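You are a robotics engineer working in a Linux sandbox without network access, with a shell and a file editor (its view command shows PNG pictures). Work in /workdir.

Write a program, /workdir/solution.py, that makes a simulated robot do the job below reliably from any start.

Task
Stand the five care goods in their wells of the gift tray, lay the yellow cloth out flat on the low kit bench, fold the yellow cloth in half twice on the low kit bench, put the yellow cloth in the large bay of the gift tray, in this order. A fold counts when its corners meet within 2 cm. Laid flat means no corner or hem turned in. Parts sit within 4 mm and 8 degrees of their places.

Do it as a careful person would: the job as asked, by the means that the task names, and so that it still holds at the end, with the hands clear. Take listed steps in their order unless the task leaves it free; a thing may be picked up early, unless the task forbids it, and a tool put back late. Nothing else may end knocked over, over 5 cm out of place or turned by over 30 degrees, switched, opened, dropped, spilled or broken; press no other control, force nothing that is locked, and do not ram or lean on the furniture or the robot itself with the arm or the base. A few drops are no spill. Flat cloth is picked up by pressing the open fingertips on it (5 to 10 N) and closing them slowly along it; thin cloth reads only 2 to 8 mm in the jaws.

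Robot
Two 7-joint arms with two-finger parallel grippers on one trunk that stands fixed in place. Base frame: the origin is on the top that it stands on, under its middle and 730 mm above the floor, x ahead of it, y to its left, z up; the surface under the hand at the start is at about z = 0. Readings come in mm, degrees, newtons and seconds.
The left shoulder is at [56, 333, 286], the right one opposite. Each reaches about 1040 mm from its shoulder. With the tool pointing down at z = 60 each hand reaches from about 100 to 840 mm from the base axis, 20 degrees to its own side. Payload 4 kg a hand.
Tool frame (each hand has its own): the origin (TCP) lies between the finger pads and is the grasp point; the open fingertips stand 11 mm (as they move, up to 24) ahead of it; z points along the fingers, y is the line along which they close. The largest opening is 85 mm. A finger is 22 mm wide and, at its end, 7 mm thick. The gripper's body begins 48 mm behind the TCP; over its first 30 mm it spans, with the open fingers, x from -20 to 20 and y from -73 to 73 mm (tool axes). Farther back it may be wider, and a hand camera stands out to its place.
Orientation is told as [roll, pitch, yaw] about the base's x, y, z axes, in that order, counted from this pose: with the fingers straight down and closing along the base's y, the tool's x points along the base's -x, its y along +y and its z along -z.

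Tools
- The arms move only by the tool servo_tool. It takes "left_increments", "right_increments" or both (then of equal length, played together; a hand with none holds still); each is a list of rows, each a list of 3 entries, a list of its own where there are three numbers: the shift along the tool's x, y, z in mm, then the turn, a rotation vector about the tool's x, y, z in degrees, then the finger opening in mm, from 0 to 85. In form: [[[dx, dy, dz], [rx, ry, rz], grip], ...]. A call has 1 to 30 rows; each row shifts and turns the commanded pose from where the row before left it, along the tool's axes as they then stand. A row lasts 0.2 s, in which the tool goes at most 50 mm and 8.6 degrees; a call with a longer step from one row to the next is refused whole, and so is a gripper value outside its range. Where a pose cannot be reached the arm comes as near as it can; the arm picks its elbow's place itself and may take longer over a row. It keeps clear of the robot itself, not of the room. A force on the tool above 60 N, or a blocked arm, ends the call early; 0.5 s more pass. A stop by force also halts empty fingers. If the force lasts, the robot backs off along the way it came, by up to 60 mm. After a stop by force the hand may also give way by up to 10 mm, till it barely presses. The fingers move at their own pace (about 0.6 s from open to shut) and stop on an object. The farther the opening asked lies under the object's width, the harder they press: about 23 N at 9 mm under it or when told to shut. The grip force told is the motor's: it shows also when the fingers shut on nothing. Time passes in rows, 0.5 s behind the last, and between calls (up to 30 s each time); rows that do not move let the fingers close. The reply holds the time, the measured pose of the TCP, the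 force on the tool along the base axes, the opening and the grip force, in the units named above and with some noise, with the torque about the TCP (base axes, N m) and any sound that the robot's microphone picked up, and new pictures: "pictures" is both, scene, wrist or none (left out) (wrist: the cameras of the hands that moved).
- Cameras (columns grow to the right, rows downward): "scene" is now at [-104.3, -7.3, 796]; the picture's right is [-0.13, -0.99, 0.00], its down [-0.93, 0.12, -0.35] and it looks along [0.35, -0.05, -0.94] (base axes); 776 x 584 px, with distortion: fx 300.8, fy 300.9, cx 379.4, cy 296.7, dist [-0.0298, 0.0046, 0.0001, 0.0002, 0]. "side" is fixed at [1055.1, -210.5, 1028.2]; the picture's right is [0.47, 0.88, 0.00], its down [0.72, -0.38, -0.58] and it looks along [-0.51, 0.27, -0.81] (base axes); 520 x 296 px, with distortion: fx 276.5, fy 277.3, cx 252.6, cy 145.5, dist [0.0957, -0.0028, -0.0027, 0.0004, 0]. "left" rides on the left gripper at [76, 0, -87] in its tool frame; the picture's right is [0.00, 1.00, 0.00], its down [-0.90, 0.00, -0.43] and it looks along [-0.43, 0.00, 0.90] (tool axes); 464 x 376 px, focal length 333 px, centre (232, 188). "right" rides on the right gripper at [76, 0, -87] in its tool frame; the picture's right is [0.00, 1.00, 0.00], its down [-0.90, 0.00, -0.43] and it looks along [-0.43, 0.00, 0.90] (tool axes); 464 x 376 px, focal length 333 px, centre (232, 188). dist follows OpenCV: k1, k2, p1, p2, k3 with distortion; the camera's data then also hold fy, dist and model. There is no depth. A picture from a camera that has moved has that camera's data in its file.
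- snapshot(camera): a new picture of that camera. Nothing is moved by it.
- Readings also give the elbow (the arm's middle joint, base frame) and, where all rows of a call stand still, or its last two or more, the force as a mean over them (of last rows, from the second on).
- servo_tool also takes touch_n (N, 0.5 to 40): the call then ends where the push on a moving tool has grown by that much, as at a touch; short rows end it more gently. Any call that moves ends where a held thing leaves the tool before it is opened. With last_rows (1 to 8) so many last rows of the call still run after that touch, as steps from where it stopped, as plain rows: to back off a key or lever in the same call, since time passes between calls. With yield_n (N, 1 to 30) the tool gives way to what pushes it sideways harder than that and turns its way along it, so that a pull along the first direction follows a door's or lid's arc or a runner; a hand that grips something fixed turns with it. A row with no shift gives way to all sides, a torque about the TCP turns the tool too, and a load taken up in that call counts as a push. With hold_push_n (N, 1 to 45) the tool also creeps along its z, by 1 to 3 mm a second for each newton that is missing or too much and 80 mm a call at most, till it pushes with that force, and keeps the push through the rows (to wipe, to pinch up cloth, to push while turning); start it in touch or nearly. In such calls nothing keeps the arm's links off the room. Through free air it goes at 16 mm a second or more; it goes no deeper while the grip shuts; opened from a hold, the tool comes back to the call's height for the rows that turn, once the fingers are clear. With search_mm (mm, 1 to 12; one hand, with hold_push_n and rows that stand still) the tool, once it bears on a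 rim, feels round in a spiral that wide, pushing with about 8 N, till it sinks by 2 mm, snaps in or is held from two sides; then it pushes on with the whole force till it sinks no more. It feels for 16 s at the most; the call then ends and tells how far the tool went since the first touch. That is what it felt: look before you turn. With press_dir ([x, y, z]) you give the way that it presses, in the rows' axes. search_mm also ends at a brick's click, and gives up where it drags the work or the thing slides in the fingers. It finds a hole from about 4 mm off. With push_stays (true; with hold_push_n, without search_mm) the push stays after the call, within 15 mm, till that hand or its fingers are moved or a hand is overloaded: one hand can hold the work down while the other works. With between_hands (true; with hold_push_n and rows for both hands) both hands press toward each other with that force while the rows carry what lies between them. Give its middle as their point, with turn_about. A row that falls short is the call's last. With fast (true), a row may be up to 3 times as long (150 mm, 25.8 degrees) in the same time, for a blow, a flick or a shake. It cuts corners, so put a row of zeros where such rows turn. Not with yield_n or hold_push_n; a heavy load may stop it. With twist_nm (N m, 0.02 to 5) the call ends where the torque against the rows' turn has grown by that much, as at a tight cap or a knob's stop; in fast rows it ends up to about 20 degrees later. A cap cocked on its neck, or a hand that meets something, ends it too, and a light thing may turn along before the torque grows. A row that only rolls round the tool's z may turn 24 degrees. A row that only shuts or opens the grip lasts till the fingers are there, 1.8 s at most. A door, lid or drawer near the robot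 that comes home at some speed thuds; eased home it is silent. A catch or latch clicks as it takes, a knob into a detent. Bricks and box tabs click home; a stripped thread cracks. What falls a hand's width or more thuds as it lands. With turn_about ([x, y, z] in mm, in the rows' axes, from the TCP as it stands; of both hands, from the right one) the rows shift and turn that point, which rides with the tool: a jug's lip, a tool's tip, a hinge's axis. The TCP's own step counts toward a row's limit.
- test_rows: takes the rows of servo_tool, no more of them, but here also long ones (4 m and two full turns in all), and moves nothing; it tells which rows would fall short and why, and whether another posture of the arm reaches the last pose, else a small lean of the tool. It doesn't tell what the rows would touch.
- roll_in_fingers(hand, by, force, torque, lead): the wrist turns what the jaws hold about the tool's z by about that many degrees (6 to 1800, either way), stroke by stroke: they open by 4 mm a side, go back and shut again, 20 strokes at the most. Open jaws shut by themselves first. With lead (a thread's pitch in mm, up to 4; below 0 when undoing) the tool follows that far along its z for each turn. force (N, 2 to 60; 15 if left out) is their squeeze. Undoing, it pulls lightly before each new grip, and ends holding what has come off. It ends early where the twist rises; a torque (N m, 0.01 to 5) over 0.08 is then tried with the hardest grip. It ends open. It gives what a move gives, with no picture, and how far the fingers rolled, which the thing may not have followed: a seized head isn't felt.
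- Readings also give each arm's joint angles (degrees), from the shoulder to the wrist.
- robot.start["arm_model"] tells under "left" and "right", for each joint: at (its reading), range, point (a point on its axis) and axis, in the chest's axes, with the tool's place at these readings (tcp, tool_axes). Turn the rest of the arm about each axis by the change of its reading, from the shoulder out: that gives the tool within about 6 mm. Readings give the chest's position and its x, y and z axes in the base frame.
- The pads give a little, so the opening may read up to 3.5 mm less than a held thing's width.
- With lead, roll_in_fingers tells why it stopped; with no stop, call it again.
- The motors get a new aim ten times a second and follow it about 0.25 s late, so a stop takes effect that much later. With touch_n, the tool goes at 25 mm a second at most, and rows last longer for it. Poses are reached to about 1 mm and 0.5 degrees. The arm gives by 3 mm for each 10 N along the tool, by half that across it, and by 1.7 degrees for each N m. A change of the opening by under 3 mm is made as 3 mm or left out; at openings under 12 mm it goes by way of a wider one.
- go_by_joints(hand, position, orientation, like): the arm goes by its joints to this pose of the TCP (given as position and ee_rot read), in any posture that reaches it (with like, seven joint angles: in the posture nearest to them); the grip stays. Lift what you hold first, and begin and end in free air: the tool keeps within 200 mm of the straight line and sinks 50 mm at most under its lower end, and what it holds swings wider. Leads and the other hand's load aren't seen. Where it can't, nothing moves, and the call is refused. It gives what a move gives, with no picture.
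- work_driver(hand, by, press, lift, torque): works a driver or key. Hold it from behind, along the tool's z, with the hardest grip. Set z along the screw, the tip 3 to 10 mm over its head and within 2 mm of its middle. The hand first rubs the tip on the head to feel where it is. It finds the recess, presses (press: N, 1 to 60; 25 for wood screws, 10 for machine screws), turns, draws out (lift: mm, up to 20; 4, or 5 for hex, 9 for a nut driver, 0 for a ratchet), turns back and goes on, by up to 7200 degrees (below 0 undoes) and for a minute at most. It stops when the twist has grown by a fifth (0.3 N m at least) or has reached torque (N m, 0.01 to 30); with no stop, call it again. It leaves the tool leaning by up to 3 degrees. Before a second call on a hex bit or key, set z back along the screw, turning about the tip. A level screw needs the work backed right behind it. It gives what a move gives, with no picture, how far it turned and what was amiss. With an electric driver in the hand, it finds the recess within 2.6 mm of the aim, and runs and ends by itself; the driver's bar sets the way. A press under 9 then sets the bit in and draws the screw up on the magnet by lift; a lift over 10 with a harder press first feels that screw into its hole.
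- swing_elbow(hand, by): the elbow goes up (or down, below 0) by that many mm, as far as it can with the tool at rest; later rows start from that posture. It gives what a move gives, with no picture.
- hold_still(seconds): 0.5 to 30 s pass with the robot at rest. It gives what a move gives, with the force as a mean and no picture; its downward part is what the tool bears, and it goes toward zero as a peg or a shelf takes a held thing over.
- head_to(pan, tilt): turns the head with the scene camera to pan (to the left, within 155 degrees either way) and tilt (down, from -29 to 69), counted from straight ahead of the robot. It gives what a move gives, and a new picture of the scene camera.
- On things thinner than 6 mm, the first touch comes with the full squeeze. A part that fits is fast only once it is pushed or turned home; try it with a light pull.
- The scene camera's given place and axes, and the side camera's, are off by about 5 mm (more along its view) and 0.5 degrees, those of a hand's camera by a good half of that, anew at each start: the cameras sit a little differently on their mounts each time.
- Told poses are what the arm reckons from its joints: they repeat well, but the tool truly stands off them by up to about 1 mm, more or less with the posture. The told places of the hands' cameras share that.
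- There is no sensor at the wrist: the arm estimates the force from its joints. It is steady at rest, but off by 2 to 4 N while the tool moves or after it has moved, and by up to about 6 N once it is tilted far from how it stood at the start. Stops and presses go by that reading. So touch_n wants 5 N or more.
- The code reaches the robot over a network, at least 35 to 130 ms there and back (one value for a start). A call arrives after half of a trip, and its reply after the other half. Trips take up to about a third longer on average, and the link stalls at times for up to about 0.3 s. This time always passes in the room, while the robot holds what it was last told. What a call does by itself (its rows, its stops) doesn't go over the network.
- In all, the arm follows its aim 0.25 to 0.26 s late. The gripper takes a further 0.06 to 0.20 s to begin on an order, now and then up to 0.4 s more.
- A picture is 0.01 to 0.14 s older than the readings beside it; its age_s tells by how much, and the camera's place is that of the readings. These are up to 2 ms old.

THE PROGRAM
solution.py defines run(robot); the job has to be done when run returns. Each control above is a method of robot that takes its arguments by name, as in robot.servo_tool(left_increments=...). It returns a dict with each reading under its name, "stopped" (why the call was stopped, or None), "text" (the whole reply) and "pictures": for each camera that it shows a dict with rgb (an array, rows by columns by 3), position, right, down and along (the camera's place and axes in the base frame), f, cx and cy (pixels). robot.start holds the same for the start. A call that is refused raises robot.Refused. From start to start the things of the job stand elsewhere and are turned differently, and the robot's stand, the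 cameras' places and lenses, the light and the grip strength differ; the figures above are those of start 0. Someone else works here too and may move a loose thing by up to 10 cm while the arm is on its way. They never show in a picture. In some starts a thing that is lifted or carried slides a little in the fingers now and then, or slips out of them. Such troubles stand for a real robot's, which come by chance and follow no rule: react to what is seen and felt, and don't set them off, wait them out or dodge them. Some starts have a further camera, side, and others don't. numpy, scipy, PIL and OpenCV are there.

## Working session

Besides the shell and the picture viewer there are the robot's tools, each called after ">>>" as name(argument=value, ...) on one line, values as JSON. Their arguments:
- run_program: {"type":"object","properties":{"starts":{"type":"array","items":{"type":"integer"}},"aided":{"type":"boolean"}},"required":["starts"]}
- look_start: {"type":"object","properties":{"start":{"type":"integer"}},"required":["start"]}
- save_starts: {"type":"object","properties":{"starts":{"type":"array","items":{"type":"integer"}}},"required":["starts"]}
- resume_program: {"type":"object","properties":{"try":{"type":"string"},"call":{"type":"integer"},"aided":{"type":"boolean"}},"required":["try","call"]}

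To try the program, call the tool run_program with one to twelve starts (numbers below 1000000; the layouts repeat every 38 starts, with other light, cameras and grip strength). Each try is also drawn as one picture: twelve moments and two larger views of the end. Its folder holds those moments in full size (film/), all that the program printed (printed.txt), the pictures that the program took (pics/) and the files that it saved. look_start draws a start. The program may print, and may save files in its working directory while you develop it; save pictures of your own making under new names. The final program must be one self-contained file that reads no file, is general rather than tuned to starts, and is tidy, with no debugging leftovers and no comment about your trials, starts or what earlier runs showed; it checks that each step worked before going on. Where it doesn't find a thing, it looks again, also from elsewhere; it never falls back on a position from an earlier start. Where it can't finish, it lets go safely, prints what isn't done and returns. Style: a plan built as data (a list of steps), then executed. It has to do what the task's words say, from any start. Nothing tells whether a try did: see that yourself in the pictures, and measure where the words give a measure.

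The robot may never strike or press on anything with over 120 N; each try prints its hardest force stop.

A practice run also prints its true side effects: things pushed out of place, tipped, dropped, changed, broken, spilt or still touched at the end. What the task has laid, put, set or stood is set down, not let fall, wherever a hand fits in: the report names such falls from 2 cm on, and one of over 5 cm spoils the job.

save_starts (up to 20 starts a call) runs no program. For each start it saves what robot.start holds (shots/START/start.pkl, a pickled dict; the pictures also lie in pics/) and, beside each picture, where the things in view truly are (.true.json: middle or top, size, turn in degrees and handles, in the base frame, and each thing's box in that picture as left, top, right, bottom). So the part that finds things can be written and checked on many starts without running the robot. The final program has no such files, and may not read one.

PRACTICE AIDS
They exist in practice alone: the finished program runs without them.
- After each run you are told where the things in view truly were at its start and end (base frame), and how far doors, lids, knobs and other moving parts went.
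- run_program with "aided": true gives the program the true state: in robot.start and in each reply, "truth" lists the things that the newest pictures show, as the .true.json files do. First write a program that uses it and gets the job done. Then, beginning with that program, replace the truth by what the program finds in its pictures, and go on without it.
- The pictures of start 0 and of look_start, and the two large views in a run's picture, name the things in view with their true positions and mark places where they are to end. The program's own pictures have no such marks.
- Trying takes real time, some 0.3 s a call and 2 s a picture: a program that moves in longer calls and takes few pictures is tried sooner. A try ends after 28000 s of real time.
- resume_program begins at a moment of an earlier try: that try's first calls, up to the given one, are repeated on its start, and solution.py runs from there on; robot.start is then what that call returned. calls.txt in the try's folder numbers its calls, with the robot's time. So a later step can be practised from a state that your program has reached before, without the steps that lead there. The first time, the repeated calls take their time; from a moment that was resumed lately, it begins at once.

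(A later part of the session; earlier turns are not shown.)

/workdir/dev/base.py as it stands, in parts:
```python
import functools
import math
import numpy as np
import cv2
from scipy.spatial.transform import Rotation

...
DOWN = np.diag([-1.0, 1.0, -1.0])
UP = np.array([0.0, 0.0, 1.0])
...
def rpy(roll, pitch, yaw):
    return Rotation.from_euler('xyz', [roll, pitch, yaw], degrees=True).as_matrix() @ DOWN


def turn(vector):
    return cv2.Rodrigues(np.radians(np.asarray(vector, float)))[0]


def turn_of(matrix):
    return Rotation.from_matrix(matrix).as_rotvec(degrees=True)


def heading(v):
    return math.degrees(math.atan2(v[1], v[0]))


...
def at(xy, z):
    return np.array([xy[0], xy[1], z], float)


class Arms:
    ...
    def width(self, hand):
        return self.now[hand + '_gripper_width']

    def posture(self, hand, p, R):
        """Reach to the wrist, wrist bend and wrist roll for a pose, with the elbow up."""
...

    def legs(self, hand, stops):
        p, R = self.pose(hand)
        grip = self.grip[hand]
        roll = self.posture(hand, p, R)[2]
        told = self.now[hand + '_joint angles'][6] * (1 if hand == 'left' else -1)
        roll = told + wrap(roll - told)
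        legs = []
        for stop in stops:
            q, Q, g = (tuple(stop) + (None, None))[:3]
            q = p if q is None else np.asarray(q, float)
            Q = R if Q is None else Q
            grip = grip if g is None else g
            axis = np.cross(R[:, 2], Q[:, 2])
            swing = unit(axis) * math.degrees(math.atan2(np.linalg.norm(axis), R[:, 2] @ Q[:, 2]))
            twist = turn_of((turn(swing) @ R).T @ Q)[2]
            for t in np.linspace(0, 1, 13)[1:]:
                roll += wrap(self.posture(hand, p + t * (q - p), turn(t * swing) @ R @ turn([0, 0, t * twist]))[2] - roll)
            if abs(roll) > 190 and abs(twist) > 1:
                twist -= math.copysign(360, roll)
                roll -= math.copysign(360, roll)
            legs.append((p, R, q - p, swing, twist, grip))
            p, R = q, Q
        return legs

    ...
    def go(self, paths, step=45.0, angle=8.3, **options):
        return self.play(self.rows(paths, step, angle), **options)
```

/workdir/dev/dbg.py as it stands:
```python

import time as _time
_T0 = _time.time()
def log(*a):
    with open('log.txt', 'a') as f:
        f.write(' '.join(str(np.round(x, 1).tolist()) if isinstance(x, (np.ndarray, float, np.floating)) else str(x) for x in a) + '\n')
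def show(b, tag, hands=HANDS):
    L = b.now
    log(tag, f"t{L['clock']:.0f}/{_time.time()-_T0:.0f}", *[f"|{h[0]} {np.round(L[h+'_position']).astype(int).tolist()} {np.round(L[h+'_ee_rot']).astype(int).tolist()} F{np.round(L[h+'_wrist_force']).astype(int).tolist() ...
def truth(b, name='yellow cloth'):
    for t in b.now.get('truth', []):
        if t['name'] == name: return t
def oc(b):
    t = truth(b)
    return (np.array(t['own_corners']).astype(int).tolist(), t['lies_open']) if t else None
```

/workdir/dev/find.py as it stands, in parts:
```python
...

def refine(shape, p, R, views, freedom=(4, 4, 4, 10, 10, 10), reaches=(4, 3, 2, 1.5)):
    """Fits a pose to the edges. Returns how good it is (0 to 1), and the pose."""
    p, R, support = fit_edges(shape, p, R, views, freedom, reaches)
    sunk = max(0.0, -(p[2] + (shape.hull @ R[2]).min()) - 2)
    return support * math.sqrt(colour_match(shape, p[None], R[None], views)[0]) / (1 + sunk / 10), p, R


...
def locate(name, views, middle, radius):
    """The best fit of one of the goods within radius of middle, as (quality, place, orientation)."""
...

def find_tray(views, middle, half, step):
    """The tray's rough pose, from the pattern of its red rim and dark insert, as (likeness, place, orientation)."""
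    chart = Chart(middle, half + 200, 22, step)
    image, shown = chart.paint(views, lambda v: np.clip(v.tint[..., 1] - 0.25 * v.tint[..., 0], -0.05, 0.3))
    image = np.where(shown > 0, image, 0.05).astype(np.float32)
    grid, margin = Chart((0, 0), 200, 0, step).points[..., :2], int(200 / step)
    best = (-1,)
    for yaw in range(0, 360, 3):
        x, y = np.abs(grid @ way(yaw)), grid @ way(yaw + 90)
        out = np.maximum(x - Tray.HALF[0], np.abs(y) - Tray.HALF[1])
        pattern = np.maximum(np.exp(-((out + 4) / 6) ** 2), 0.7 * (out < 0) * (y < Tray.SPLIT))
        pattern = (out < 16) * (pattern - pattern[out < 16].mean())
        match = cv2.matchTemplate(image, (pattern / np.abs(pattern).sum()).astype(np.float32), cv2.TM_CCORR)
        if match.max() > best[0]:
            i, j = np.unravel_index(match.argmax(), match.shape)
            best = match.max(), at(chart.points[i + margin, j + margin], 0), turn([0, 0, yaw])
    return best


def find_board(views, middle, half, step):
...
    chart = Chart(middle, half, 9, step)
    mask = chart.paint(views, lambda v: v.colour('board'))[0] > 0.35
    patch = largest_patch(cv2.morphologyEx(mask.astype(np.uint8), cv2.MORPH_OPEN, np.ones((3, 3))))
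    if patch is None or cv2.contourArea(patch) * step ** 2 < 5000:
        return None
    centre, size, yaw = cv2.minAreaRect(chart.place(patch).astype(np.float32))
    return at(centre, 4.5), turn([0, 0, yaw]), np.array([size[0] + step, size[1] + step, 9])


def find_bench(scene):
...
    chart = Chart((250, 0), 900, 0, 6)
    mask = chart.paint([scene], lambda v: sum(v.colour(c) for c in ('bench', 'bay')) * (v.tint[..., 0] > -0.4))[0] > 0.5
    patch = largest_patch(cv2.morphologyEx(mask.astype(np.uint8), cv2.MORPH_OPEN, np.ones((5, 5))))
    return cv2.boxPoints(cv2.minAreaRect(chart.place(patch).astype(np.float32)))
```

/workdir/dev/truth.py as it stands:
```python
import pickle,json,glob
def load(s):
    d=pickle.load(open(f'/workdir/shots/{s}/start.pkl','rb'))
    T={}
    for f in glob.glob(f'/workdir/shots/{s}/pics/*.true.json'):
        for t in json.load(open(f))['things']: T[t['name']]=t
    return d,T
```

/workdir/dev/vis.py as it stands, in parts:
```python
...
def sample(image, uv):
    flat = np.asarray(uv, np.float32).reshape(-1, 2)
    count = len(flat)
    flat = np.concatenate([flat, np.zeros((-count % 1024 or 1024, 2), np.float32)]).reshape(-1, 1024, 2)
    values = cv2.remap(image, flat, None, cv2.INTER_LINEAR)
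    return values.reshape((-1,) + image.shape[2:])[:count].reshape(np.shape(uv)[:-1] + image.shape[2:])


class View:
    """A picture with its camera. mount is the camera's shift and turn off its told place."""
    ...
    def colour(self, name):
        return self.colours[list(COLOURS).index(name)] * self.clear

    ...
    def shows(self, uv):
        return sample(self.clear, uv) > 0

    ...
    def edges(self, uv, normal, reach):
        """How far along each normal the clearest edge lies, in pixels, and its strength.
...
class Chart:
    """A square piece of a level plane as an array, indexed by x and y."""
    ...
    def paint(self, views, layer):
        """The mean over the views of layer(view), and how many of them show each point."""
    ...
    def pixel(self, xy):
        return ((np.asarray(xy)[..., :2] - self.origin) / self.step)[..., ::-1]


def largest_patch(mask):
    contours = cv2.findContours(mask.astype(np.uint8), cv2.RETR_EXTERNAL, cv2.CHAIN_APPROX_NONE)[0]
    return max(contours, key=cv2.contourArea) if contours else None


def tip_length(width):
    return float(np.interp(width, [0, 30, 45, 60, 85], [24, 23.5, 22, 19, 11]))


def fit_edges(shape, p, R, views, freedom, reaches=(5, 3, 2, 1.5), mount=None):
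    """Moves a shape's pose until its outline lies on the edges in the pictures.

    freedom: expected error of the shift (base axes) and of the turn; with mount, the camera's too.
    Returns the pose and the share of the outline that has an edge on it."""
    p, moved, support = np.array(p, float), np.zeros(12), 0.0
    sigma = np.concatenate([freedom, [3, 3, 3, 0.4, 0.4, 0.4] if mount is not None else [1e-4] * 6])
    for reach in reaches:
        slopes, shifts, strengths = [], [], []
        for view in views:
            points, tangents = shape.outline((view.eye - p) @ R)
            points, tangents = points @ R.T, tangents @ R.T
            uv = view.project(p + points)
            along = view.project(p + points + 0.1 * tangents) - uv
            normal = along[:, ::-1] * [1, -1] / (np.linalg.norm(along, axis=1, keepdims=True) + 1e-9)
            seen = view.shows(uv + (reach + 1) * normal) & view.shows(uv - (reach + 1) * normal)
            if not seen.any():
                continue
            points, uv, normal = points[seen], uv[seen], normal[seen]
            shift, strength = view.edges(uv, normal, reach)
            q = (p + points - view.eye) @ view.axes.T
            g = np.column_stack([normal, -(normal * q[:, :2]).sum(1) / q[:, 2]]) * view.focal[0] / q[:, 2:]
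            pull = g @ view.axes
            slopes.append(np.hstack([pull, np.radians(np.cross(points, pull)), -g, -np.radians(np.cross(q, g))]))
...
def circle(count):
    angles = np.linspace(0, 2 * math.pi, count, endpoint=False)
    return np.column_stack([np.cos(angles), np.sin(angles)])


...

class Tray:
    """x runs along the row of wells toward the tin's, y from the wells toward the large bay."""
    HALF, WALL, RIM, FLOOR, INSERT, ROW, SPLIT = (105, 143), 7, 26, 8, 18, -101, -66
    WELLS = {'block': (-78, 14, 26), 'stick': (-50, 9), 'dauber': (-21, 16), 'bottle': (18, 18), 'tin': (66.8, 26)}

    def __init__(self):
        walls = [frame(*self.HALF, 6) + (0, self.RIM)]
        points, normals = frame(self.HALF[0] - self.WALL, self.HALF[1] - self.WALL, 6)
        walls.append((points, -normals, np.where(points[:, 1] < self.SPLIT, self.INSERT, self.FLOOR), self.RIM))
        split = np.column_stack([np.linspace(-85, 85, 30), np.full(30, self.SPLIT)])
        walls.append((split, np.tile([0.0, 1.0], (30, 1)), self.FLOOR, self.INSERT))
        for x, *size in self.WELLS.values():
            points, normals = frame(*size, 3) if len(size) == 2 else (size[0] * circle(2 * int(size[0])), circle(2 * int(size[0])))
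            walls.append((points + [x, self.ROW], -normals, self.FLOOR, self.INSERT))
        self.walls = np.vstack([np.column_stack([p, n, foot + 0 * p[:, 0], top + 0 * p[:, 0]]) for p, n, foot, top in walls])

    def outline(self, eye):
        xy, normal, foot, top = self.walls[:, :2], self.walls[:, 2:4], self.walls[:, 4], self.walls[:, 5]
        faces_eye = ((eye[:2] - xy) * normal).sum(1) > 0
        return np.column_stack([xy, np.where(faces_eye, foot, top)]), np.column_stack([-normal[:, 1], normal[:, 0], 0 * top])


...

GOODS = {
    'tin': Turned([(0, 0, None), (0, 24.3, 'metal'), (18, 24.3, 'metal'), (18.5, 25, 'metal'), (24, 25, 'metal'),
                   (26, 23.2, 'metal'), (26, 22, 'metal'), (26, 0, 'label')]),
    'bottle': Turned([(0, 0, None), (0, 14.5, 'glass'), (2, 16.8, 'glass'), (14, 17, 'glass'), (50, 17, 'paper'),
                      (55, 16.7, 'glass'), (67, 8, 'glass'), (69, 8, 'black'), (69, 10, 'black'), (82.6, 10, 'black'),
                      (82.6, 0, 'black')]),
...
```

```bash
cd /workdir/dev && python3 - <<'E'
s=open('find.py').read()
s=s.replace("def find_tray(views, middle, half, step):","def find_tray(views, bench, middle, half, step):")
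s=s.replace("    image = np.where(shown > 0, image, 0.05).astype(np.float32)\n","    image = np.where((shown > 0) & (bench.distance(chart.points * [1, 1, 0] - UP * 25) < -20), image, 0.02).astype(np.float32)\n")
s=s.replace('''"""The board's pose and size, or None."""''','''"""The board as a solid, or None."""''')
s=s.replace("return at(centre, 4.5), turn([0, 0, yaw]), np.array([size[0] + step, size[1] + step, 9])","return Solid(at(centre, 4.5), turn([0, 0, yaw]), (size[0] + step, size[1] + step, 9))")
s=s.replace('''"""The outline of the bench top that the robot stands on."""''','''"""The bench that the robot stands on, as a solid."""''')
s=s.replace("    return cv2.boxPoints(cv2.minAreaRect(chart.place(patch).astype(np.float32)))\n","    centre, size, yaw = cv2.minAreaRect(chart.place(patch).astype(np.float32))\n    return Solid(at(centre, -400), turn([0, 0, yaw]), (*size, 800))\n")
s=s.replace("at(centre, -400), turn([0, 0, yaw]), (*size, 800))","at(centre, -400), turn([0, 0, yaw]), (*size, 800))")
s=s.replace("bench.distance(chart.points * [1, 1, 0] - UP * 25) < -20","bench.inset(chart.points) > 20")
s=s.replace("def refine(shape, p, R, views, freedom=(4, 4, 4, 10, 10, 10), reaches=(4, 3, 2, 1.5)):","def refine(shape, p, R, views, freedom=(4, 4, 4, 10, 10, 10), reaches=(4, 3, 2, 1.5), above=-99):")
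s=s.replace("fit_edges(shape, p, R, views, freedom, reaches)","fit_edges(shape, p, R, views, freedom, reaches, above=above)")
open('find.py','w').write(s)
s=open('vis.py').read()
s=s.replace("reaches=(5, 3, 2, 1.5), mount=None):","reaches, mount=None, above=-99):")
s=s.replace("seen = view.shows(uv + (reach + 1) * normal) & view.shows(uv - (reach + 1) * normal)","seen = view.shows(uv + (reach + 1) * normal) & view.shows(uv - (reach + 1) * normal) & (p[2] + points[:, 2] > above)")
s=s.replace("""class Tray:""",'''class Solid:
    """A box or an upright cylinder in its own frame, to keep clear of."""

    def __init__(self, p, R, size, round=False):
        self.p, self.R, self.half, self.round = np.asarray(p, float), R, np.array(size) / 2, round

    def distance(self, points):
        q = np.abs((points - self.p) @ self.R)
        if self.round:
            q[..., 0], q[..., 1] = np.hypot(q[..., 0], q[..., 1]), 0
        q -= self.half
        return np.linalg.norm(np.maximum(q, 0), axis=-1) + np.minimum(q.max(-1), 0)

    def inset(self, points):
        """How far points lie inside a level box, seen from above."""
        return (self.half[:2] - np.abs((np.asarray(points)[..., :2] - self.p[:2]) @ self.R[:2, :2])).min(-1)


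class Heap:
    """The crumpled cloth, to keep clear of."""

    def __init__(self, chart, mask):
        mask = mask.astype(np.uint8)
        self.chart = chart
        self.outside = chart.step * (cv2.distanceTransform(1 - mask, cv2.DIST_L2, 3) - cv2.distanceTransform(mask, cv2.DIST_L2, 3))
        self.p = chart.points[mask > 0].mean(0)
        self.half = np.ptp(chart.points[mask > 0], axis=0) / 2 + 30

    def distance(self, points):
        outside = sample(self.outside, self.chart.pixel(points).clip(0, len(self.outside) - 1))
        return 4 + np.maximum(outside, 0.7 * (points[..., 2] - np.clip(14 - outside, 14, 60)))


class Tray:''')
s=s.replace("""    def outline(self, eye):
        xy, normal""",'''    def solids(self, p, R):
        (a, b), wall = self.HALF, self.WALL
        boxes = [((s * (a - wall / 2), 0), (wall, 2 * b, self.RIM)) for s in (1, -1)]
        boxes += [((0, s * (b - wall / 2)), (2 * a, wall, self.RIM)) for s in (1, -1)]
        boxes += [((0, 0), (2 * a, 2 * b, self.FLOOR)), ((0, (self.SPLIT - b) / 2), (2 * a, b + self.SPLIT, self.INSERT))]
        return [Solid(p + R @ at(xy, size[2] / 2), R, size) for xy, size in boxes]

    def outline(self, eye):
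        xy, normal''')
s=s.replace("GOODS = {","TRAY = Tray()\nGOODS = {")
open('vis.py','w').write(s)
s=open('base.py').read()
s=s.replace("import functools\nimport math","import functools\nimport itertools\nimport math\nfrom collections import namedtuple\n")
s=s.replace("""    def legs(self, hand, stops):""",'''    def ease(self, hand, p, R):
        """How far a pose lies inside what the arm can do; below 0 it is out of reach."""
        reach, bend, roll = self.posture(hand, p, R)
        return min((reach - 255) / 4, (722 - reach) / 4, bend - 12, 113 - bend, 168 - abs(roll))

    def legs(self, hand, stops):''')
open('base.py','w').write(s)
E
cat > goods.py <<'E'


# ---------------------------------------------------------------- choosing grips

# Heights on each thing's axis at which it is gripped, and how far the fingertips may reach past that point.
GRIPS = {'tin': ((20,), (6, 9)), 'bottle': ((38, 47), (14, 9, 5)), 'dauber': ((42,), (14, 9, 5)),
         'stick': ((29,), (10, 6, 2.5)), 'block': ((20,), (9, 5, 2.5))}
FOUND = 0.24
Move = namedtuple('Move', 'merit name pick opening thickness goal place')


@functools.cache
def hand_balls(opening, held):
    """The hand as balls (x, y, z, radius) in the tool frame, with the fingertips as far ahead as they come."""
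    tip = tip_length(held)
    balls = [[x, side * (opening / 2 + y), tip - 2 - back, 2]
             for back, thick in ((0, 7), (8, 7), (16, 7.5), (26, 12), (38, 17))
             for y in (2, thick - 2) for x in (-9, 0, 9) for side in (1, -1)]
    balls += [[0, side * (opening / 2 + 12), tip - 54, 14] for side in (1, -1)]
    balls += [[0, y, -68, 20] for y in (-53, -27, 0, 27, 53)] + [[-30, 0, -100, 24]]
    balls += [[78, y, -100, 22] for y in (-25, 0, 25)] + [[0, 0, z, 48] for z in range(-125, -330, -40)]
    return np.array(balls)


def clearance(balls, poses, solids):
    """For each pose, the least gap between the balls and the solids or the bench top."""
    p, R = (np.array(part) for part in zip(*poses))
    points = p[:, None] + balls[:, :3] @ R.transpose(0, 2, 1)
    gaps = points[..., 2] + 1.5
    low, high = points.min((0, 1)) - 60, points.max((0, 1)) + 60
    for solid in solids:
        size = np.linalg.norm(solid.half)
        if (solid.p + size > low).all() and (solid.p - size < high).all():
            gaps = np.minimum(gaps, solid.distance(points))
    return (gaps - balls[:, 3]).min(1)


def lean_of(R):
    return math.degrees(math.acos(np.clip(-R[2, 2], -1, 1)))


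def relative(frame_pose, pose):
    return frame_pose[1].T @ (pose[0] - frame_pose[0]), frame_pose[1].T @ pose[1]


def compose(frame_pose, pose):
    return frame_pose[0] + frame_pose[1] @ pose[0], frame_pose[1] @ pose[1]


def raised(pose, by):
    return pose[0] + UP * by, pose[1]


def backed(pose, by):
    return pose[0] - by * pose[1][:, 2], pose[1]


class Bench:
    """What is known of the bench and the things on it, and the looking that keeps it up to date."""

    def __init__(self, arms):
        self.arms, self.mount = arms, np.zeros(6)
        self.top = self.tray = self.board = self.heap = None
        self.goods = {}

    def view(self):
        """The left camera's picture from the last move."""
        return View(self.arms.now['pictures']['left'], self.mount, (*self.arms.pose('left'), self.arms.width('left')))

    def look(self, target, distance, slant, bearings):
        """Pictures of target from several sides; at bearing 0 the camera stands beyond it."""
        views, target = [], np.asarray(target, float)
        azimuth = heading(target - self.arms.shoulder['left'])
        if self.arms.now['left_joint angles'][6] * self.arms.posture('left', target, rpy(0, 0, azimuth + 180 + bearings[0]))[2] < 0:
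            bearings = bearings[::-1]
        for bearing in bearings:
            poses = []
            for less, turned in itertools.product((0, 10, 20, 35), (1, 0.7, 1.3, 0.3)):
                R = rpy(0, 25.5 - slant + less, azimuth + 180 + bearing * turned)
                poses.append((target - R @ (distance * np.array([-0.43, 0, 0.903]) + [76, 0, -87]), R))
            pose = max(poses, key=lambda pose: min(self.arms.ease('left', *pose), 3))
            p, R = self.arms.pose('left')
            self.arms.go({'left': [(at(p, max(p[2], 135)),), (*pose, 85), (None,)]}, pictures='wrist')
            if 'left' in self.arms.now['pictures']:
                views.append(self.view())
        return views

    def solids(self, without=None):
        solids = TRAY.solids(*self.tray) + [s for s in (self.board, self.heap) if s]
        if self.board:
            solids.append(Solid(at(self.board.p, 14), self.board.R, (32, 32, 10)))
        return solids + [Solid(*pose, GOODS[n].size, GOODS[n].round) for n, pose in self.goods.items() if n != without]

    def well(self, name):
        return compose(self.tray, (np.array([Tray.WELLS[name][0], Tray.ROW, Tray.FLOOR + GOODS[name].height / 2]), np.eye(3)))

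    def seated(self, name):
        if name not in self.goods:
            return False
        p, R = relative(self.well(name), self.goods[name])
        return np.linalg.norm(p[:2]) < 3 and -5 < p[2] < 2.5 and R[2, 2] > 0.995

    def survey(self):
        """Finds the bench and the tray, and sets the left camera's mount right by the tray's edges."""
        scene = View(self.arms.robot.start['pictures']['scene'])
        self.arms.go({'right': [(self.arms.shoulder['right'] + [280, 20, -20],)]})
        for pan in (20, -20, 50):
            self.top = find_bench(scene)
            p = find_tray([scene], self.top, self.top.p, 560, 4)[1]
            high = self.look(p, 580, 3, (-80, 80))
            _, p, R = find_tray(high, self.top, p, 60, 2.5)
            views = self.look(p + R @ [0, -85, 20], 275, 20, (-125, -45, 45, 125))
            self.mount[:] = 0
            p, R, support = fit_edges(TRAY, p, R, views + high, (10, 10, 0.7, 0.1, 0.1, 3), (14, 8, 4, 3, 2, 1.5, 1.5), self.mount)
            log('tray', p, heading(R[:, 0]), support, self.mount)
            if support > 0.55:
                self.tray = p, R
                self.board = find_board(high, p, 450, 3)
                self.note_heap(high, p, 520)
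                return True
            self.arms.now = self.arms.robot.head_to(pan=pan, tilt=62)
            scene = View(self.arms.now['pictures']['scene'])
        return False

    def note_heap(self, views, middle, half):
        chart = Chart(middle, half, 12, 3)
        patch = largest_patch((chart.paint(views, lambda v: v.colour('cloth'))[0] > 0.4) & (self.top.inset(chart.points) > -20))
        if patch is not None and cv2.contourArea(patch) * chart.step ** 2 > 4000:
            self.heap = Heap(chart, cv2.fillPoly(np.zeros(chart.points.shape[:2], np.uint8), [patch], 1))

    def follow_tray(self, views):
        """Brings the tray's pose up to date, with what stands in it."""
        inside = {name: relative(self.tray, pose) for name, pose in self.goods.items() if self.seated(name)}
        freedom = (2, 2, 0.01, 0.01, 0.01, 0.6)
        p, R, support = fit_edges(TRAY, *self.tray, views, freedom, (3, 2, 1.5))
        if support < 0.4:
            _, p, R = find_tray(views, self.top, self.tray[0], 140, 2.5)
            p, R, support = fit_edges(TRAY, p + UP * self.tray[0][2], R, views, (5, 5, 0.01, 0.01, 0.01, 3), (8, 4, 3, 2, 1.5))
        log('follow', p - self.tray[0], support)
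        if support >= 0.4:
            self.tray = p, R
            self.goods.update({name: compose(self.tray, pose) for name, pose in inside.items()})
        return support >= 0.4

    def note(self, name, views, middle, radius):
        quality, p, R = locate(name, views, middle, radius)
        log('note', name, radius, round(quality, 2), *err(self, name, p, R))
        if quality < FOUND or self.top.inset(p) < -15:
            return False
        self.goods[name] = p, R
        return True

    def note_wells(self, views):
        """Checks what stands in the wells."""
        self.follow_tray(views)
        for name, shape in GOODS.items():
            if name not in self.goods or np.linalg.norm((self.goods[name][0] - self.well(name)[0])[:2]) < 8:
                quality, p, R = refine(shape, *self.well(name), views, (1, 1, 3, 3, 3, 2), above=Tray.INSERT + 1)
                log('well', name, round(quality, 2), p - self.well(name)[0], lean_of(-R), *err(self, name, p, R))
                if quality >= FOUND:
                    self.goods[name] = p, R
                elif not self.note(name, views, self.well(name)[0], 60):
                    self.goods.pop(name, None)

    def inspect(self, target):
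        """A close look round a place, for all the loose goods near it."""
        views = self.look(at(target, 20), 285, 32, (-115, 0, 115))
        for name in GOODS:
            if name not in self.goods:
                self.note(name, views, target, 160)
            elif not self.seated(name) and np.linalg.norm((self.goods[name][0] - target)[:2]) < 100:
                p = self.goods.pop(name)[0]
                self.note(name, views, p, 15) or self.note(name, views, p, 150)

    def search(self, first=None):
        """Looks over the bench, place by place, until all the goods are found."""
        middle = self.board.p if self.board else self.tray[0]
        places = [middle] + [middle + at(200 * d, 0) for d in circle(6)] + [self.tray[0] + self.tray[1] @ [x, -280, 0] for x in (120, -120)]
        for place in ([] if first is None else [first]) + [p for p in places if self.top.inset(p) > 0]:
            if len(self.goods) == len(GOODS):
                break
            views = self.look(at(place, 15), 430, 24, (-120, -40, 40, 120))
            if place is middle:
                self.board = find_board(views, middle, 200, 2) or self.board
            for name in GOODS:
                if name not in self.goods:
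                    self.note(name, views, place, 250)


class Packer:
    """Stands the goods in their wells with the left hand."""

    def __init__(self, arms, bench):
        self.arms, self.bench = arms, bench
        self.misses = dict.fromkeys(GOODS, 0)

    def holds(self, name):
        """Ways to hold a thing: merit, the tool's pose in the thing's frame, the thickness between the jaws, the side."""
        shape, (p, R) = GOODS[name], self.bench.goods[name]
        slants = (0, 15, 30) if R[2, 2] > 0.85 else (0, 15, 30, 45, 55, 65, 90)
        sides = range(0, 360, 15 if shape.round else 90)
        for height, depth, slant, sign, side in itertools.product(*GRIPS[name], slants, (1, -1), sides):
            L = turn([0, 0, side]) @ turn([0, sign * slant, 0]) @ DOWN
            lean = lean_of(R @ L)
            if lean < 56 and (slant or sign > 0) and (slant < 45 or abs((R @ L)[2, 1]) < 0.3):
                thickness = shape.size[0 if side % 180 else 1]
                merit = 0.2 * depth - 0.05 * slant - 0.04 * lean - 0.002 * max(slant - 45, 0) ** 2 - 6 * abs((R @ L)[2, 1]) * (slant > 30)
                yield merit, (UP * (height - shape.height / 2) + (depth - tip_length(thickness)) * L[:, 2], L), thickness, side

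    def goals(self, name, side):
        """Where a thing may be set down, as (kind, merit, poses): its well, or the free bench for a new grip."""
        shape, bench = GOODS[name], self.bench
        p, R = bench.well(name)
        yield 'well', 14, [(p, R @ turn([0, 0, yaw])) for yaw in range(0, 360, 15 if shape.round else 180)]
        spots = [bench.tray[0] + bench.tray[1] @ [x, y, 0] for y in (-245, -320) for x in (130, 40, -50)]
        spots = [s for s in spots if bench.top.inset(s) > 80 and min(o.distance(at(s, 8)[None])[0] for o in bench.solids(name)) > 75]
        yaws = [turn([0, 0, yaw]) for yaw in range(0, 360, 30)]
        yield 'stand', 6, [(at(s, shape.height / 2), Z) for s in spots for Z in yaws]
        if bench.goods[name][1][2, 2] < 0.5:
            lying = [Z @ turn([0, 90 * way_up, 0]) @ turn([0, 0, -side]) for Z in yaws for way_up in (1, -1)]
            yield 'lay', -3, [(at(s, -(shape.hull @ Q[2]).min()), Q) for s in spots[:2] for Q in lying]

    def best_move(self, name):
        shape, solids = GOODS[name], self.bench.solids(name)
        p, R = self.bench.goods[name]
        if shape.round:
            R = turn([0, 0, heading(R[:, 2])]) @ turn([0, lean_of(-R), 0])
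            self.bench.goods[name] = p, R
        picks = []
        for thickness, holds in itertools.groupby(sorted(self.holds(name), key=lambda h: h[2]), key=lambda h: h[2]):
            holds = [(h, compose((p, R), h[1])) for h in holds]
            holds = [(h, pose, min(self.arms.ease('left', *pose), self.arms.ease('left', *backed(pose, 70)))) for h, pose in holds]
            holds = [hold for hold in holds if hold[2] > 0]
            for play in (11, 7, 4) if holds else ():
                balls = hand_balls(thickness + 2 * play, thickness)
                gaps = np.minimum(*(clearance(balls, [backed(hold[1], by) for hold in holds], solids) for by in (0, 20)))
                picks += [(h[0] + 0.6 * min(gap, 8) + 4 * min(gap - 2, 0) + 0.3 * play + 0.06 * min(ease, 20), h, pose, thickness + 2 * play)
                          for (h, pose, ease), gap in zip(holds, gaps) if gap > -1.5]
        best, tried = None, set()
        for merit, (_, hold, thickness, side), pose, opening in sorted(picks, key=lambda pick: -pick[0]):
            kind = (round(hold[0][2]), round(hold[1][2, 2], 2), round(hold[1][2, 0], 2), 0 if shape.round else side)
            if kind in tried or (best and merit + 18 < best.merit):
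                continue
            tried.add(kind)
            for goal, bonus, targets in self.goals(name, side):
                tools = [compose(target, hold) for target in targets]
                tools = [(tool, min(self.arms.ease('left', *tool), self.arms.ease('left', *raised(tool, 60)))) for tool in tools]
                tools = [(tool, ease) for tool, ease in tools if ease > 0 and lean_of(tool[1]) < (35 if goal == 'well' else 70)]
                gaps = clearance(hand_balls(thickness + 4, thickness), [tool for tool, _ in tools], solids) if tools else []
                for (tool, ease), gap in zip(tools, gaps):
                    worth = merit + bonus + 0.7 * min(gap, 4) + 0.04 * min(ease, 30)
                    if gap > 0.3 and (not best or worth > best.merit):
                        best = Move(worth, name, pose, opening, thickness, goal, tool)
        return best

    def grasp(self, move):
        """Takes hold of the thing, if a last look finds it and its neighbours where they were."""
        arms, bench, shape = self.arms, self.bench, GOODS[move.name]
        hover = backed(move.pick, 70)
        arms.go({'left': [(at(hover[0], max(hover[0][2], 135)), hover[1], 85), hover, (None,)]}, pictures='wrist')
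        if arms.now['stopped']:
            return False
        p, R = bench.goods[move.name]
        quality, q, _ = refine(shape, p, R, [bench.view()], (2, 2, 0.5, 1, 1, 2))
        log('hover', round(quality, 2), q - p)
        if quality < 0.75 * FOUND or np.linalg.norm(q - p) > 3:
            return False
        arms.go({'left': [(None, None, move.opening), (None,), backed(move.pick, 50)]}, step=20)
        stopped = arms.go({'left': [move.pick]}, step=5, touch_n=12)
        if stopped and np.linalg.norm(arms.pose('left')[0] - move.pick[0]) > 2.5:
            show(arms, 'blocked', ['left'])
            return self.withdraw(move.opening)
        arms.go({'left': [(None, None, max(move.thickness - 12, 0)), (None,)]})
        show(arms, 'closed', ['left'])
        return abs(arms.width('left') - move.thickness + 2) < 6 or self.withdraw(move.opening)

    def withdraw(self, opening):
        self.arms.go({'left': [(None, None, opening), (None,)]})
        pose = self.arms.pose('left')
        self.arms.go({'left': [backed(pose, 12), (*backed(pose, 24), opening + 6), backed(pose, 70)]}, step=12)
        return False

    def carry(self, move, held, to):
        """Carries the thing no higher than it has to be to pass over the others."""
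        shape, solids, start = GOODS[move.name], self.bench.solids(move.name), self.arms.pose('left')
        load = held[0] + shape.hull @ held[1].T
        balls = np.vstack([hand_balls(move.thickness, move.thickness), np.column_stack([load, np.zeros(len(load))])])
        for lift in range(20, 200, 12):
            level = max(start[0][2] + lift, to[0][2])
            stops = [(at(start[0], level), start[1]), (at(to[0], level), to[1])]
            p, R, shift, swing, twist, _ = self.arms.legs('left', stops)[1]
            poses = [(p + t * shift, turn(t * swing) @ R @ turn([0, 0, t * twist])) for t in np.linspace(0, 1, 40)]
            if clearance(balls, poses, solids).min() > 11:
                break
        log('carry', lift, twist)
        self.arms.go({'left': [raised(start, 10)]}, step=10)
        if not self.arms.now['stopped']:
            self.arms.go({'left': stops + [to, (None,)]}, step=28, angle=7, pictures='wrist')
        return not self.arms.now['stopped'] and self.arms.width('left') > move.thickness - 8

    def sense_hold(self, move, held):
        """The thing's pose in the fingers, from the picture of the last move."""
        view, tool = self.bench.view(), self.arms.pose('left')
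        view.eye, view.axes = tool[1].T @ (view.eye - tool[0]), view.axes @ tool[1]
        fits = [fit_edges(GOODS[move.name], held[0] + [0, 0, z], held[1], [view], (3, 0.3, 3, 0.5, 4, 0.5), (reach, 4, 3, 2, 1.5), above=-999)
                for z, reach in ((0, 4), (0, 12), (6, 12))]
        p, R, support = max(fits, key=lambda fit: fit[2] - 0.01 * np.linalg.norm(fit[0] - held[0]))
        t = truth(self.arms, NAMES[move.name])
        log('held', round(support, 2), p - held[0], turn_of(R @ held[1].T), 'true', relative(tool, (np.array(t['centre']), np.eye(3)))[0] - held[0] if t else '', t['tilt'] if t else '')
        return (p, R) if support > 0.35 else held

    def set_down(self, move, held, target):
        """Lowers the thing onto its place, feeling for the well where it meets the rim."""
        arms = self.arms
        R = target[1] @ held[1].T
        tool = target[0] - R @ held[0], R
        arms.go({'left': [raised(tool, 16), (None,)]}, step=10)
        arms.go({'left': [raised(tool, 13), (None,)]}, step=10)
        arms.go({'left': [raised(tool, -6)]}, step=2.5, touch_n=6)
        show(arms, 'down', ['left']); log('  over', arms.pose('left')[0] - tool[0])
        if move.goal == 'well' and arms.pose('left')[0][2] - tool[0][2] > 2.5:
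            still = [[[0, 0, 0], [0, 0, 0], arms.grip['left']]] * 3
            arms.play({'left': still}, hold_push_n=10, search_mm=4, press_dir=(-R[2]).tolist())
            log('  search', arms.pose('left')[0] - tool[0], arms.now['text'][:300])
        return arms.pose('left')[0][2] - tool[0][2] < 4

    def shift(self, move):
        """Takes one thing to its well or to a place for a new grip."""
        arms, bench, name = self.arms, self.bench, move.name
        log('MOVE', name, move.goal, round(move.merit, 1), move.pick[0], 'lean', round(lean_of(move.pick[1])), round(lean_of(move.place[1])), move.opening)
        if not self.grasp(move):
            return False
        p, R = bench.goods.pop(name)
        planned = relative(move.pick, (p, R))
        held = relative(arms.pose('left'), (p, R))
        held = held[0] * [1, 0, 1], planned[1]
        target = compose(move.place, planned)
        on_tray = relative(bench.tray, target)
        if not self.carry(move, held, raised(move.place, 32)):
            show(arms, 'lost', ['left'])
            return self.withdraw(85)
        if move.goal == 'well':
            bench.follow_tray([bench.view()])
            target = compose(bench.tray, on_tray)
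        landed = self.set_down(move, self.sense_hold(move, held), target)
        self.withdraw(move.thickness + 4)
        bench.goods[name] = target
        return landed

    def fill_wells(self):
        bench, last = self.bench, None
        for _ in range(22):
            bench.search(last)
            waiting = [name for name in bench.goods if not bench.seated(name)]
            moves = [move for move in map(self.best_move, waiting) if move]
            if not moves:
                break
            name = max(moves, key=lambda move: move.merit - 5 * self.misses[move.name]).name
            last = bench.goods[name][0]
            bench.inspect(last)
            move = name in bench.goods and self.best_move(name)
            if not move or not self.shift(move):
                self.misses[name] += 1
            last = self.arms.pose('left')[0]
            if move and move.goal == 'well':
                bench.note_wells(bench.look(bench.well('dauber')[0], 260, 30, (-100, 60)))
        return all(bench.seated(name) for name in GOODS)
E
cat >> dbg.py <<'E'
NAMES={'tin':'tin of table wax','bottle':'small oil bottle','dauber':'turned wax dauber','stick':'blue filler stick','block':'red rubbing block'}
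def err(bench,name,p,R):
    t=truth(bench.arms,NAMES[name])
    if p is None: return []
    return [p, round(lean_of(-R))]+(['err',p-t['centre'],t['tilt']] if t else [])
E
cat > x4.py <<'E'
def run(robot):
    arms=Arms(robot); bench=Bench(arms)
    ok=bench.survey() and Packer(arms,bench).fill_wells()
    print(ok); log('DONE',ok,arms.now['clock'])
E
cat > mk.sh <<'E'
#!/bin/bash
cd /workdir/dev; cat base.py dbg.py vis.py find.py goods.py "$@" > ../solution.py; python3 -m py_compile ../solution.py
E
chmod +x mk.sh; ./mk.sh x4.py
cat > t9.py <<'E'
import sys; sys.path.insert(0,'/workdir/dev')
from truth import load
exec(open('/workdir/solution.py').read())
import time
def log(*a): pass
class Rb: pass
def one(s):
    d,T=load(s); rb=Rb(); rb.start=d; arms=Arms(rb); b=Bench(arms); v=View(d['pictures']['scene']); b.top=find_bench(v)
    q,p,R=find_tray([v],b.top,b.top.p,560,4); c=np.array([322,371.]) if s not in (6,18,20,31,34) else np.array([286,336.])
    out=f'{s} {np.abs(p[:2]-c).max():.0f}'
    b.tray=at(c,0),turn([0,0,45]); t=T.get('care goods board')
    if t: b.board=Solid(at(t['centre'],4.5),turn([0,0,t['yaw']]),(170,200,9))
    b.note_heap([v],c,520)
    poses=pickle.load(open('/workdir/dev/poses.pkl','rb'))
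    for k in GOODS:
        t=T.get(NAMES[k])
        if (s,k) in poses and k!='block': b.goods[k]=poses[s,k]
        elif t: b.goods[k]=np.array(t['centre']),turn([0,0,t['yaw']])@turn([0,t['tilt'],0] if k=='block' else [t['tilt'],0,0])
    P=Packer(arms,b); t0=time.time()
    for k in b.goods:
        m=P.best_move(k); out+=f' |{k[:3]} '+(f'{m.goal} {m.merit:.0f} {lean_of(m.pick[1]):.0f}/{lean_of(m.place[1]):.0f}' if m else 'NONE')
    return out+f' {time.time()-t0:.1f}s'
import pickle
from multiprocessing import Pool
for l in Pool(2).map(one,range(38)): print(l)
E
export OMP_NUM_THREADS=1 OPENBLAS_NUM_THREADS=1; python3 t9.py
```

```text
0 4 |tin well 26 2/0 |bot stand 16 39/55 |dau well 29 0/0 |sti well 28 1/0 |blo well 26 0/0 1.9s
1 10 |tin well 26 0/0 |bot well 30 0/0 |dau well 29 0/0 |sti well 28 0/0 |blo well 26 0/0 1.7s
2 1 |tin well 26 0/0 |bot well 30 0/0 |dau well 29 0/0 |sti well 28 0/0 |blo well 26 0/0 1.6s
3 10 |tin well 26 0/0 |bot well 30 0/0 |dau well 29 0/0 |sti well 28 0/0 |blo well 26 0/0 1.9s
4 0 |tin well 26 0/0 |bot stand 13 25/65 |dau well 29 0/0 |sti well 28 0/0 |blo well 26 0/0 1.6s
5 2 |tin well 26 17/0 |bot well 30 0/0 |dau well 29 0/0 |sti well 28 0/0 |blo well 23 15/15 1.4s
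6 8 |tin well 26 0/0 |bot well 29 0/0 |dau well 29 0/0 |sti well 28 15/15 |blo well 25 1/15 1.6s
7 5 |tin well 26 2/15 |bot stand 15 38/55 |dau well 29 0/0 |sti well 28 1/0 |blo stand 15 35/55 1.7s
8 7 |tin well 26 2/0 |bot well 29 0/0 |dau well 29 0/0 |sti stand 8 26/65 |blo well 25 2/15 1.5s
9 13 |tin well 26 0/0 |bot well 30 0/0 |dau well 29 0/0 |sti well 28 0/0 |blo well 24 0/0 1.3s
10 3 |tin well 26 0/0 |bot well 30 0/0 |dau well 29 0/0 |sti well 28 0/0 |blo well 26 0/0 1.8s
11 14 |tin well 26 6/15 |bot well 29 0/0 |dau well 29 0/0 |sti well 28 0/0 |blo well 26 0/0 1.7s
12 5 |tin well 26 13/0 |bot stand 14 26/65 |dau well 29 0/0 |sti well 28 0/0 |blo well 26 0/0 1.7s
13 11 |tin well 26 4/0 |bot well 30 0/0 |dau well 29 0/0 |sti well 28 1/0 |blo stand 15 35/55 1.7s
14 18 |tin well 26 0/0 |bot well 29 0/0 |dau well 29 0/0 |sti well 28 0/0 |blo well 24 13/0 1.5s
15 7 |tin well 26 0/0 |bot well 29 0/0 |dau well 29 0/0 |sti well 28 0/0 |blo well 26 0/0 1.8s
16 4 |tin well 26 5/15 |bot stand 17 4/55 |dau well 29 0/0 |sti well 28 0/0 |blo stand 15 35/55 1.8s
17 4 |tin well 26 3/0 |bot well 29 0/0 |dau stand 14 38/55 |sti well 28 1/0 |blo NONE 1.1s
18 6 |tin well 26 6/0 |bot well 29 0/0 |dau well 29 0/0 |sti well 28 15/15 |blo stand 14 25/65 1.4s
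19 9 |tin well 26 0/0 |bot well 29 0/0 |dau well 29 0/0 |sti well 28 0/0 |blo well 25 3/15 1.5s
20 9 |tin well 25 6/15 |bot well 29 0/0 |dau well 29 0/0 |sti well 28 0/0 |blo well 25 2/15 1.6s
21 9 |tin well 26 0/0 |bot stand 15 35/55 |dau well 29 0/0 |sti well 28 15/15 |blo well 26 0/0 1.9s
22 4 |tin well 26 1/15 |bot stand 8 29/65 |dau well 29 0/0 |sti well 28 0/0 |blo well 25 4/15 1.5s
23 3 |tin well 25 8/15 |bot well 30 0/0 |dau well 29 0/0 |sti well 28 0/0 |blo well 26 0/0 1.6s
24 2 |tin well 26 0/0 |bot well 30 0/0 |dau well 29 0/0 |sti well 28 0/0 |blo well 26 0/0 1.4s
25 5 |tin well 26 4/0 |bot well 29 0/0 |dau well 29 0/0 |sti stand 12 5/45 |blo well 25 3/15 2.2s
26 11 |tin well 26 0/0 |bot well 29 0/0 |dau well 29 0/0 |sti well 28 15/15 |blo well 26 0/0 1.7s
27 6 |tin well 26 0/0 |bot well 30 0/0 |dau well 29 0/0 |sti well 28 0/0 |blo well 24 2/15 1.6s
28 10 |tin well 26 0/0 |bot stand 15 35/55 |dau well 29 0/0 |sti well 28 0/0 |blo well 26 0/0 1.9s
29 4 |tin well 26 0/0 |bot well 30 0/0 |dau well 29 0/0 |sti well 28 0/0 |blo well 24 0/0 1.5s
30 11 |tin well 26 2/0 |bot well 29 1/0 |dau well 29 0/0 |sti well 28 0/0 |blo stand 13 35/55 1.5s
31 3 |tin well 26 0/0 |bot well 29 0/0 |dau well 29 0/0 |sti well 28 0/0 |blo well 25 1/15 1.6s
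32 6 |tin well 26 8/15 |bot well 30 0/0 |dau well 29 0/0 |sti well 28 0/0 |blo well 25 3/15 1.9s
33 1 |tin well 26 0/0 |bot well 30 0/0 |dau well 29 0/0 |sti well 28 15/15 |blo well 26 0/0 1.8s
34 12 |tin well 26 2/0 |bot well 29 0/0 |dau well 29 0/0 |sti well 28 1/0 |blo well 23 0/0 1.7s
35 15 |tin well 26 3/15 |bot stand 16 35/55 |dau well 29 0/0 |sti well 28 0/0 |blo well 26 0/0 1.8s
36 6 |tin well 26 2/0 |bot well 29 0/0 |dau lay 3 3/0 |sti well 28 0/0 |blo well 25 4/15 1.5s
37 7 |tin well 26 0/0 |bot well 29 0/0 |dau well 29 0/0 |sti well 28 0/0 |blo well 25 1/15 1.8s
```

```bash
cd /workdir
dev/mk.sh x4.py; wc -l solution.py
```

```text
1047 solution.py
```

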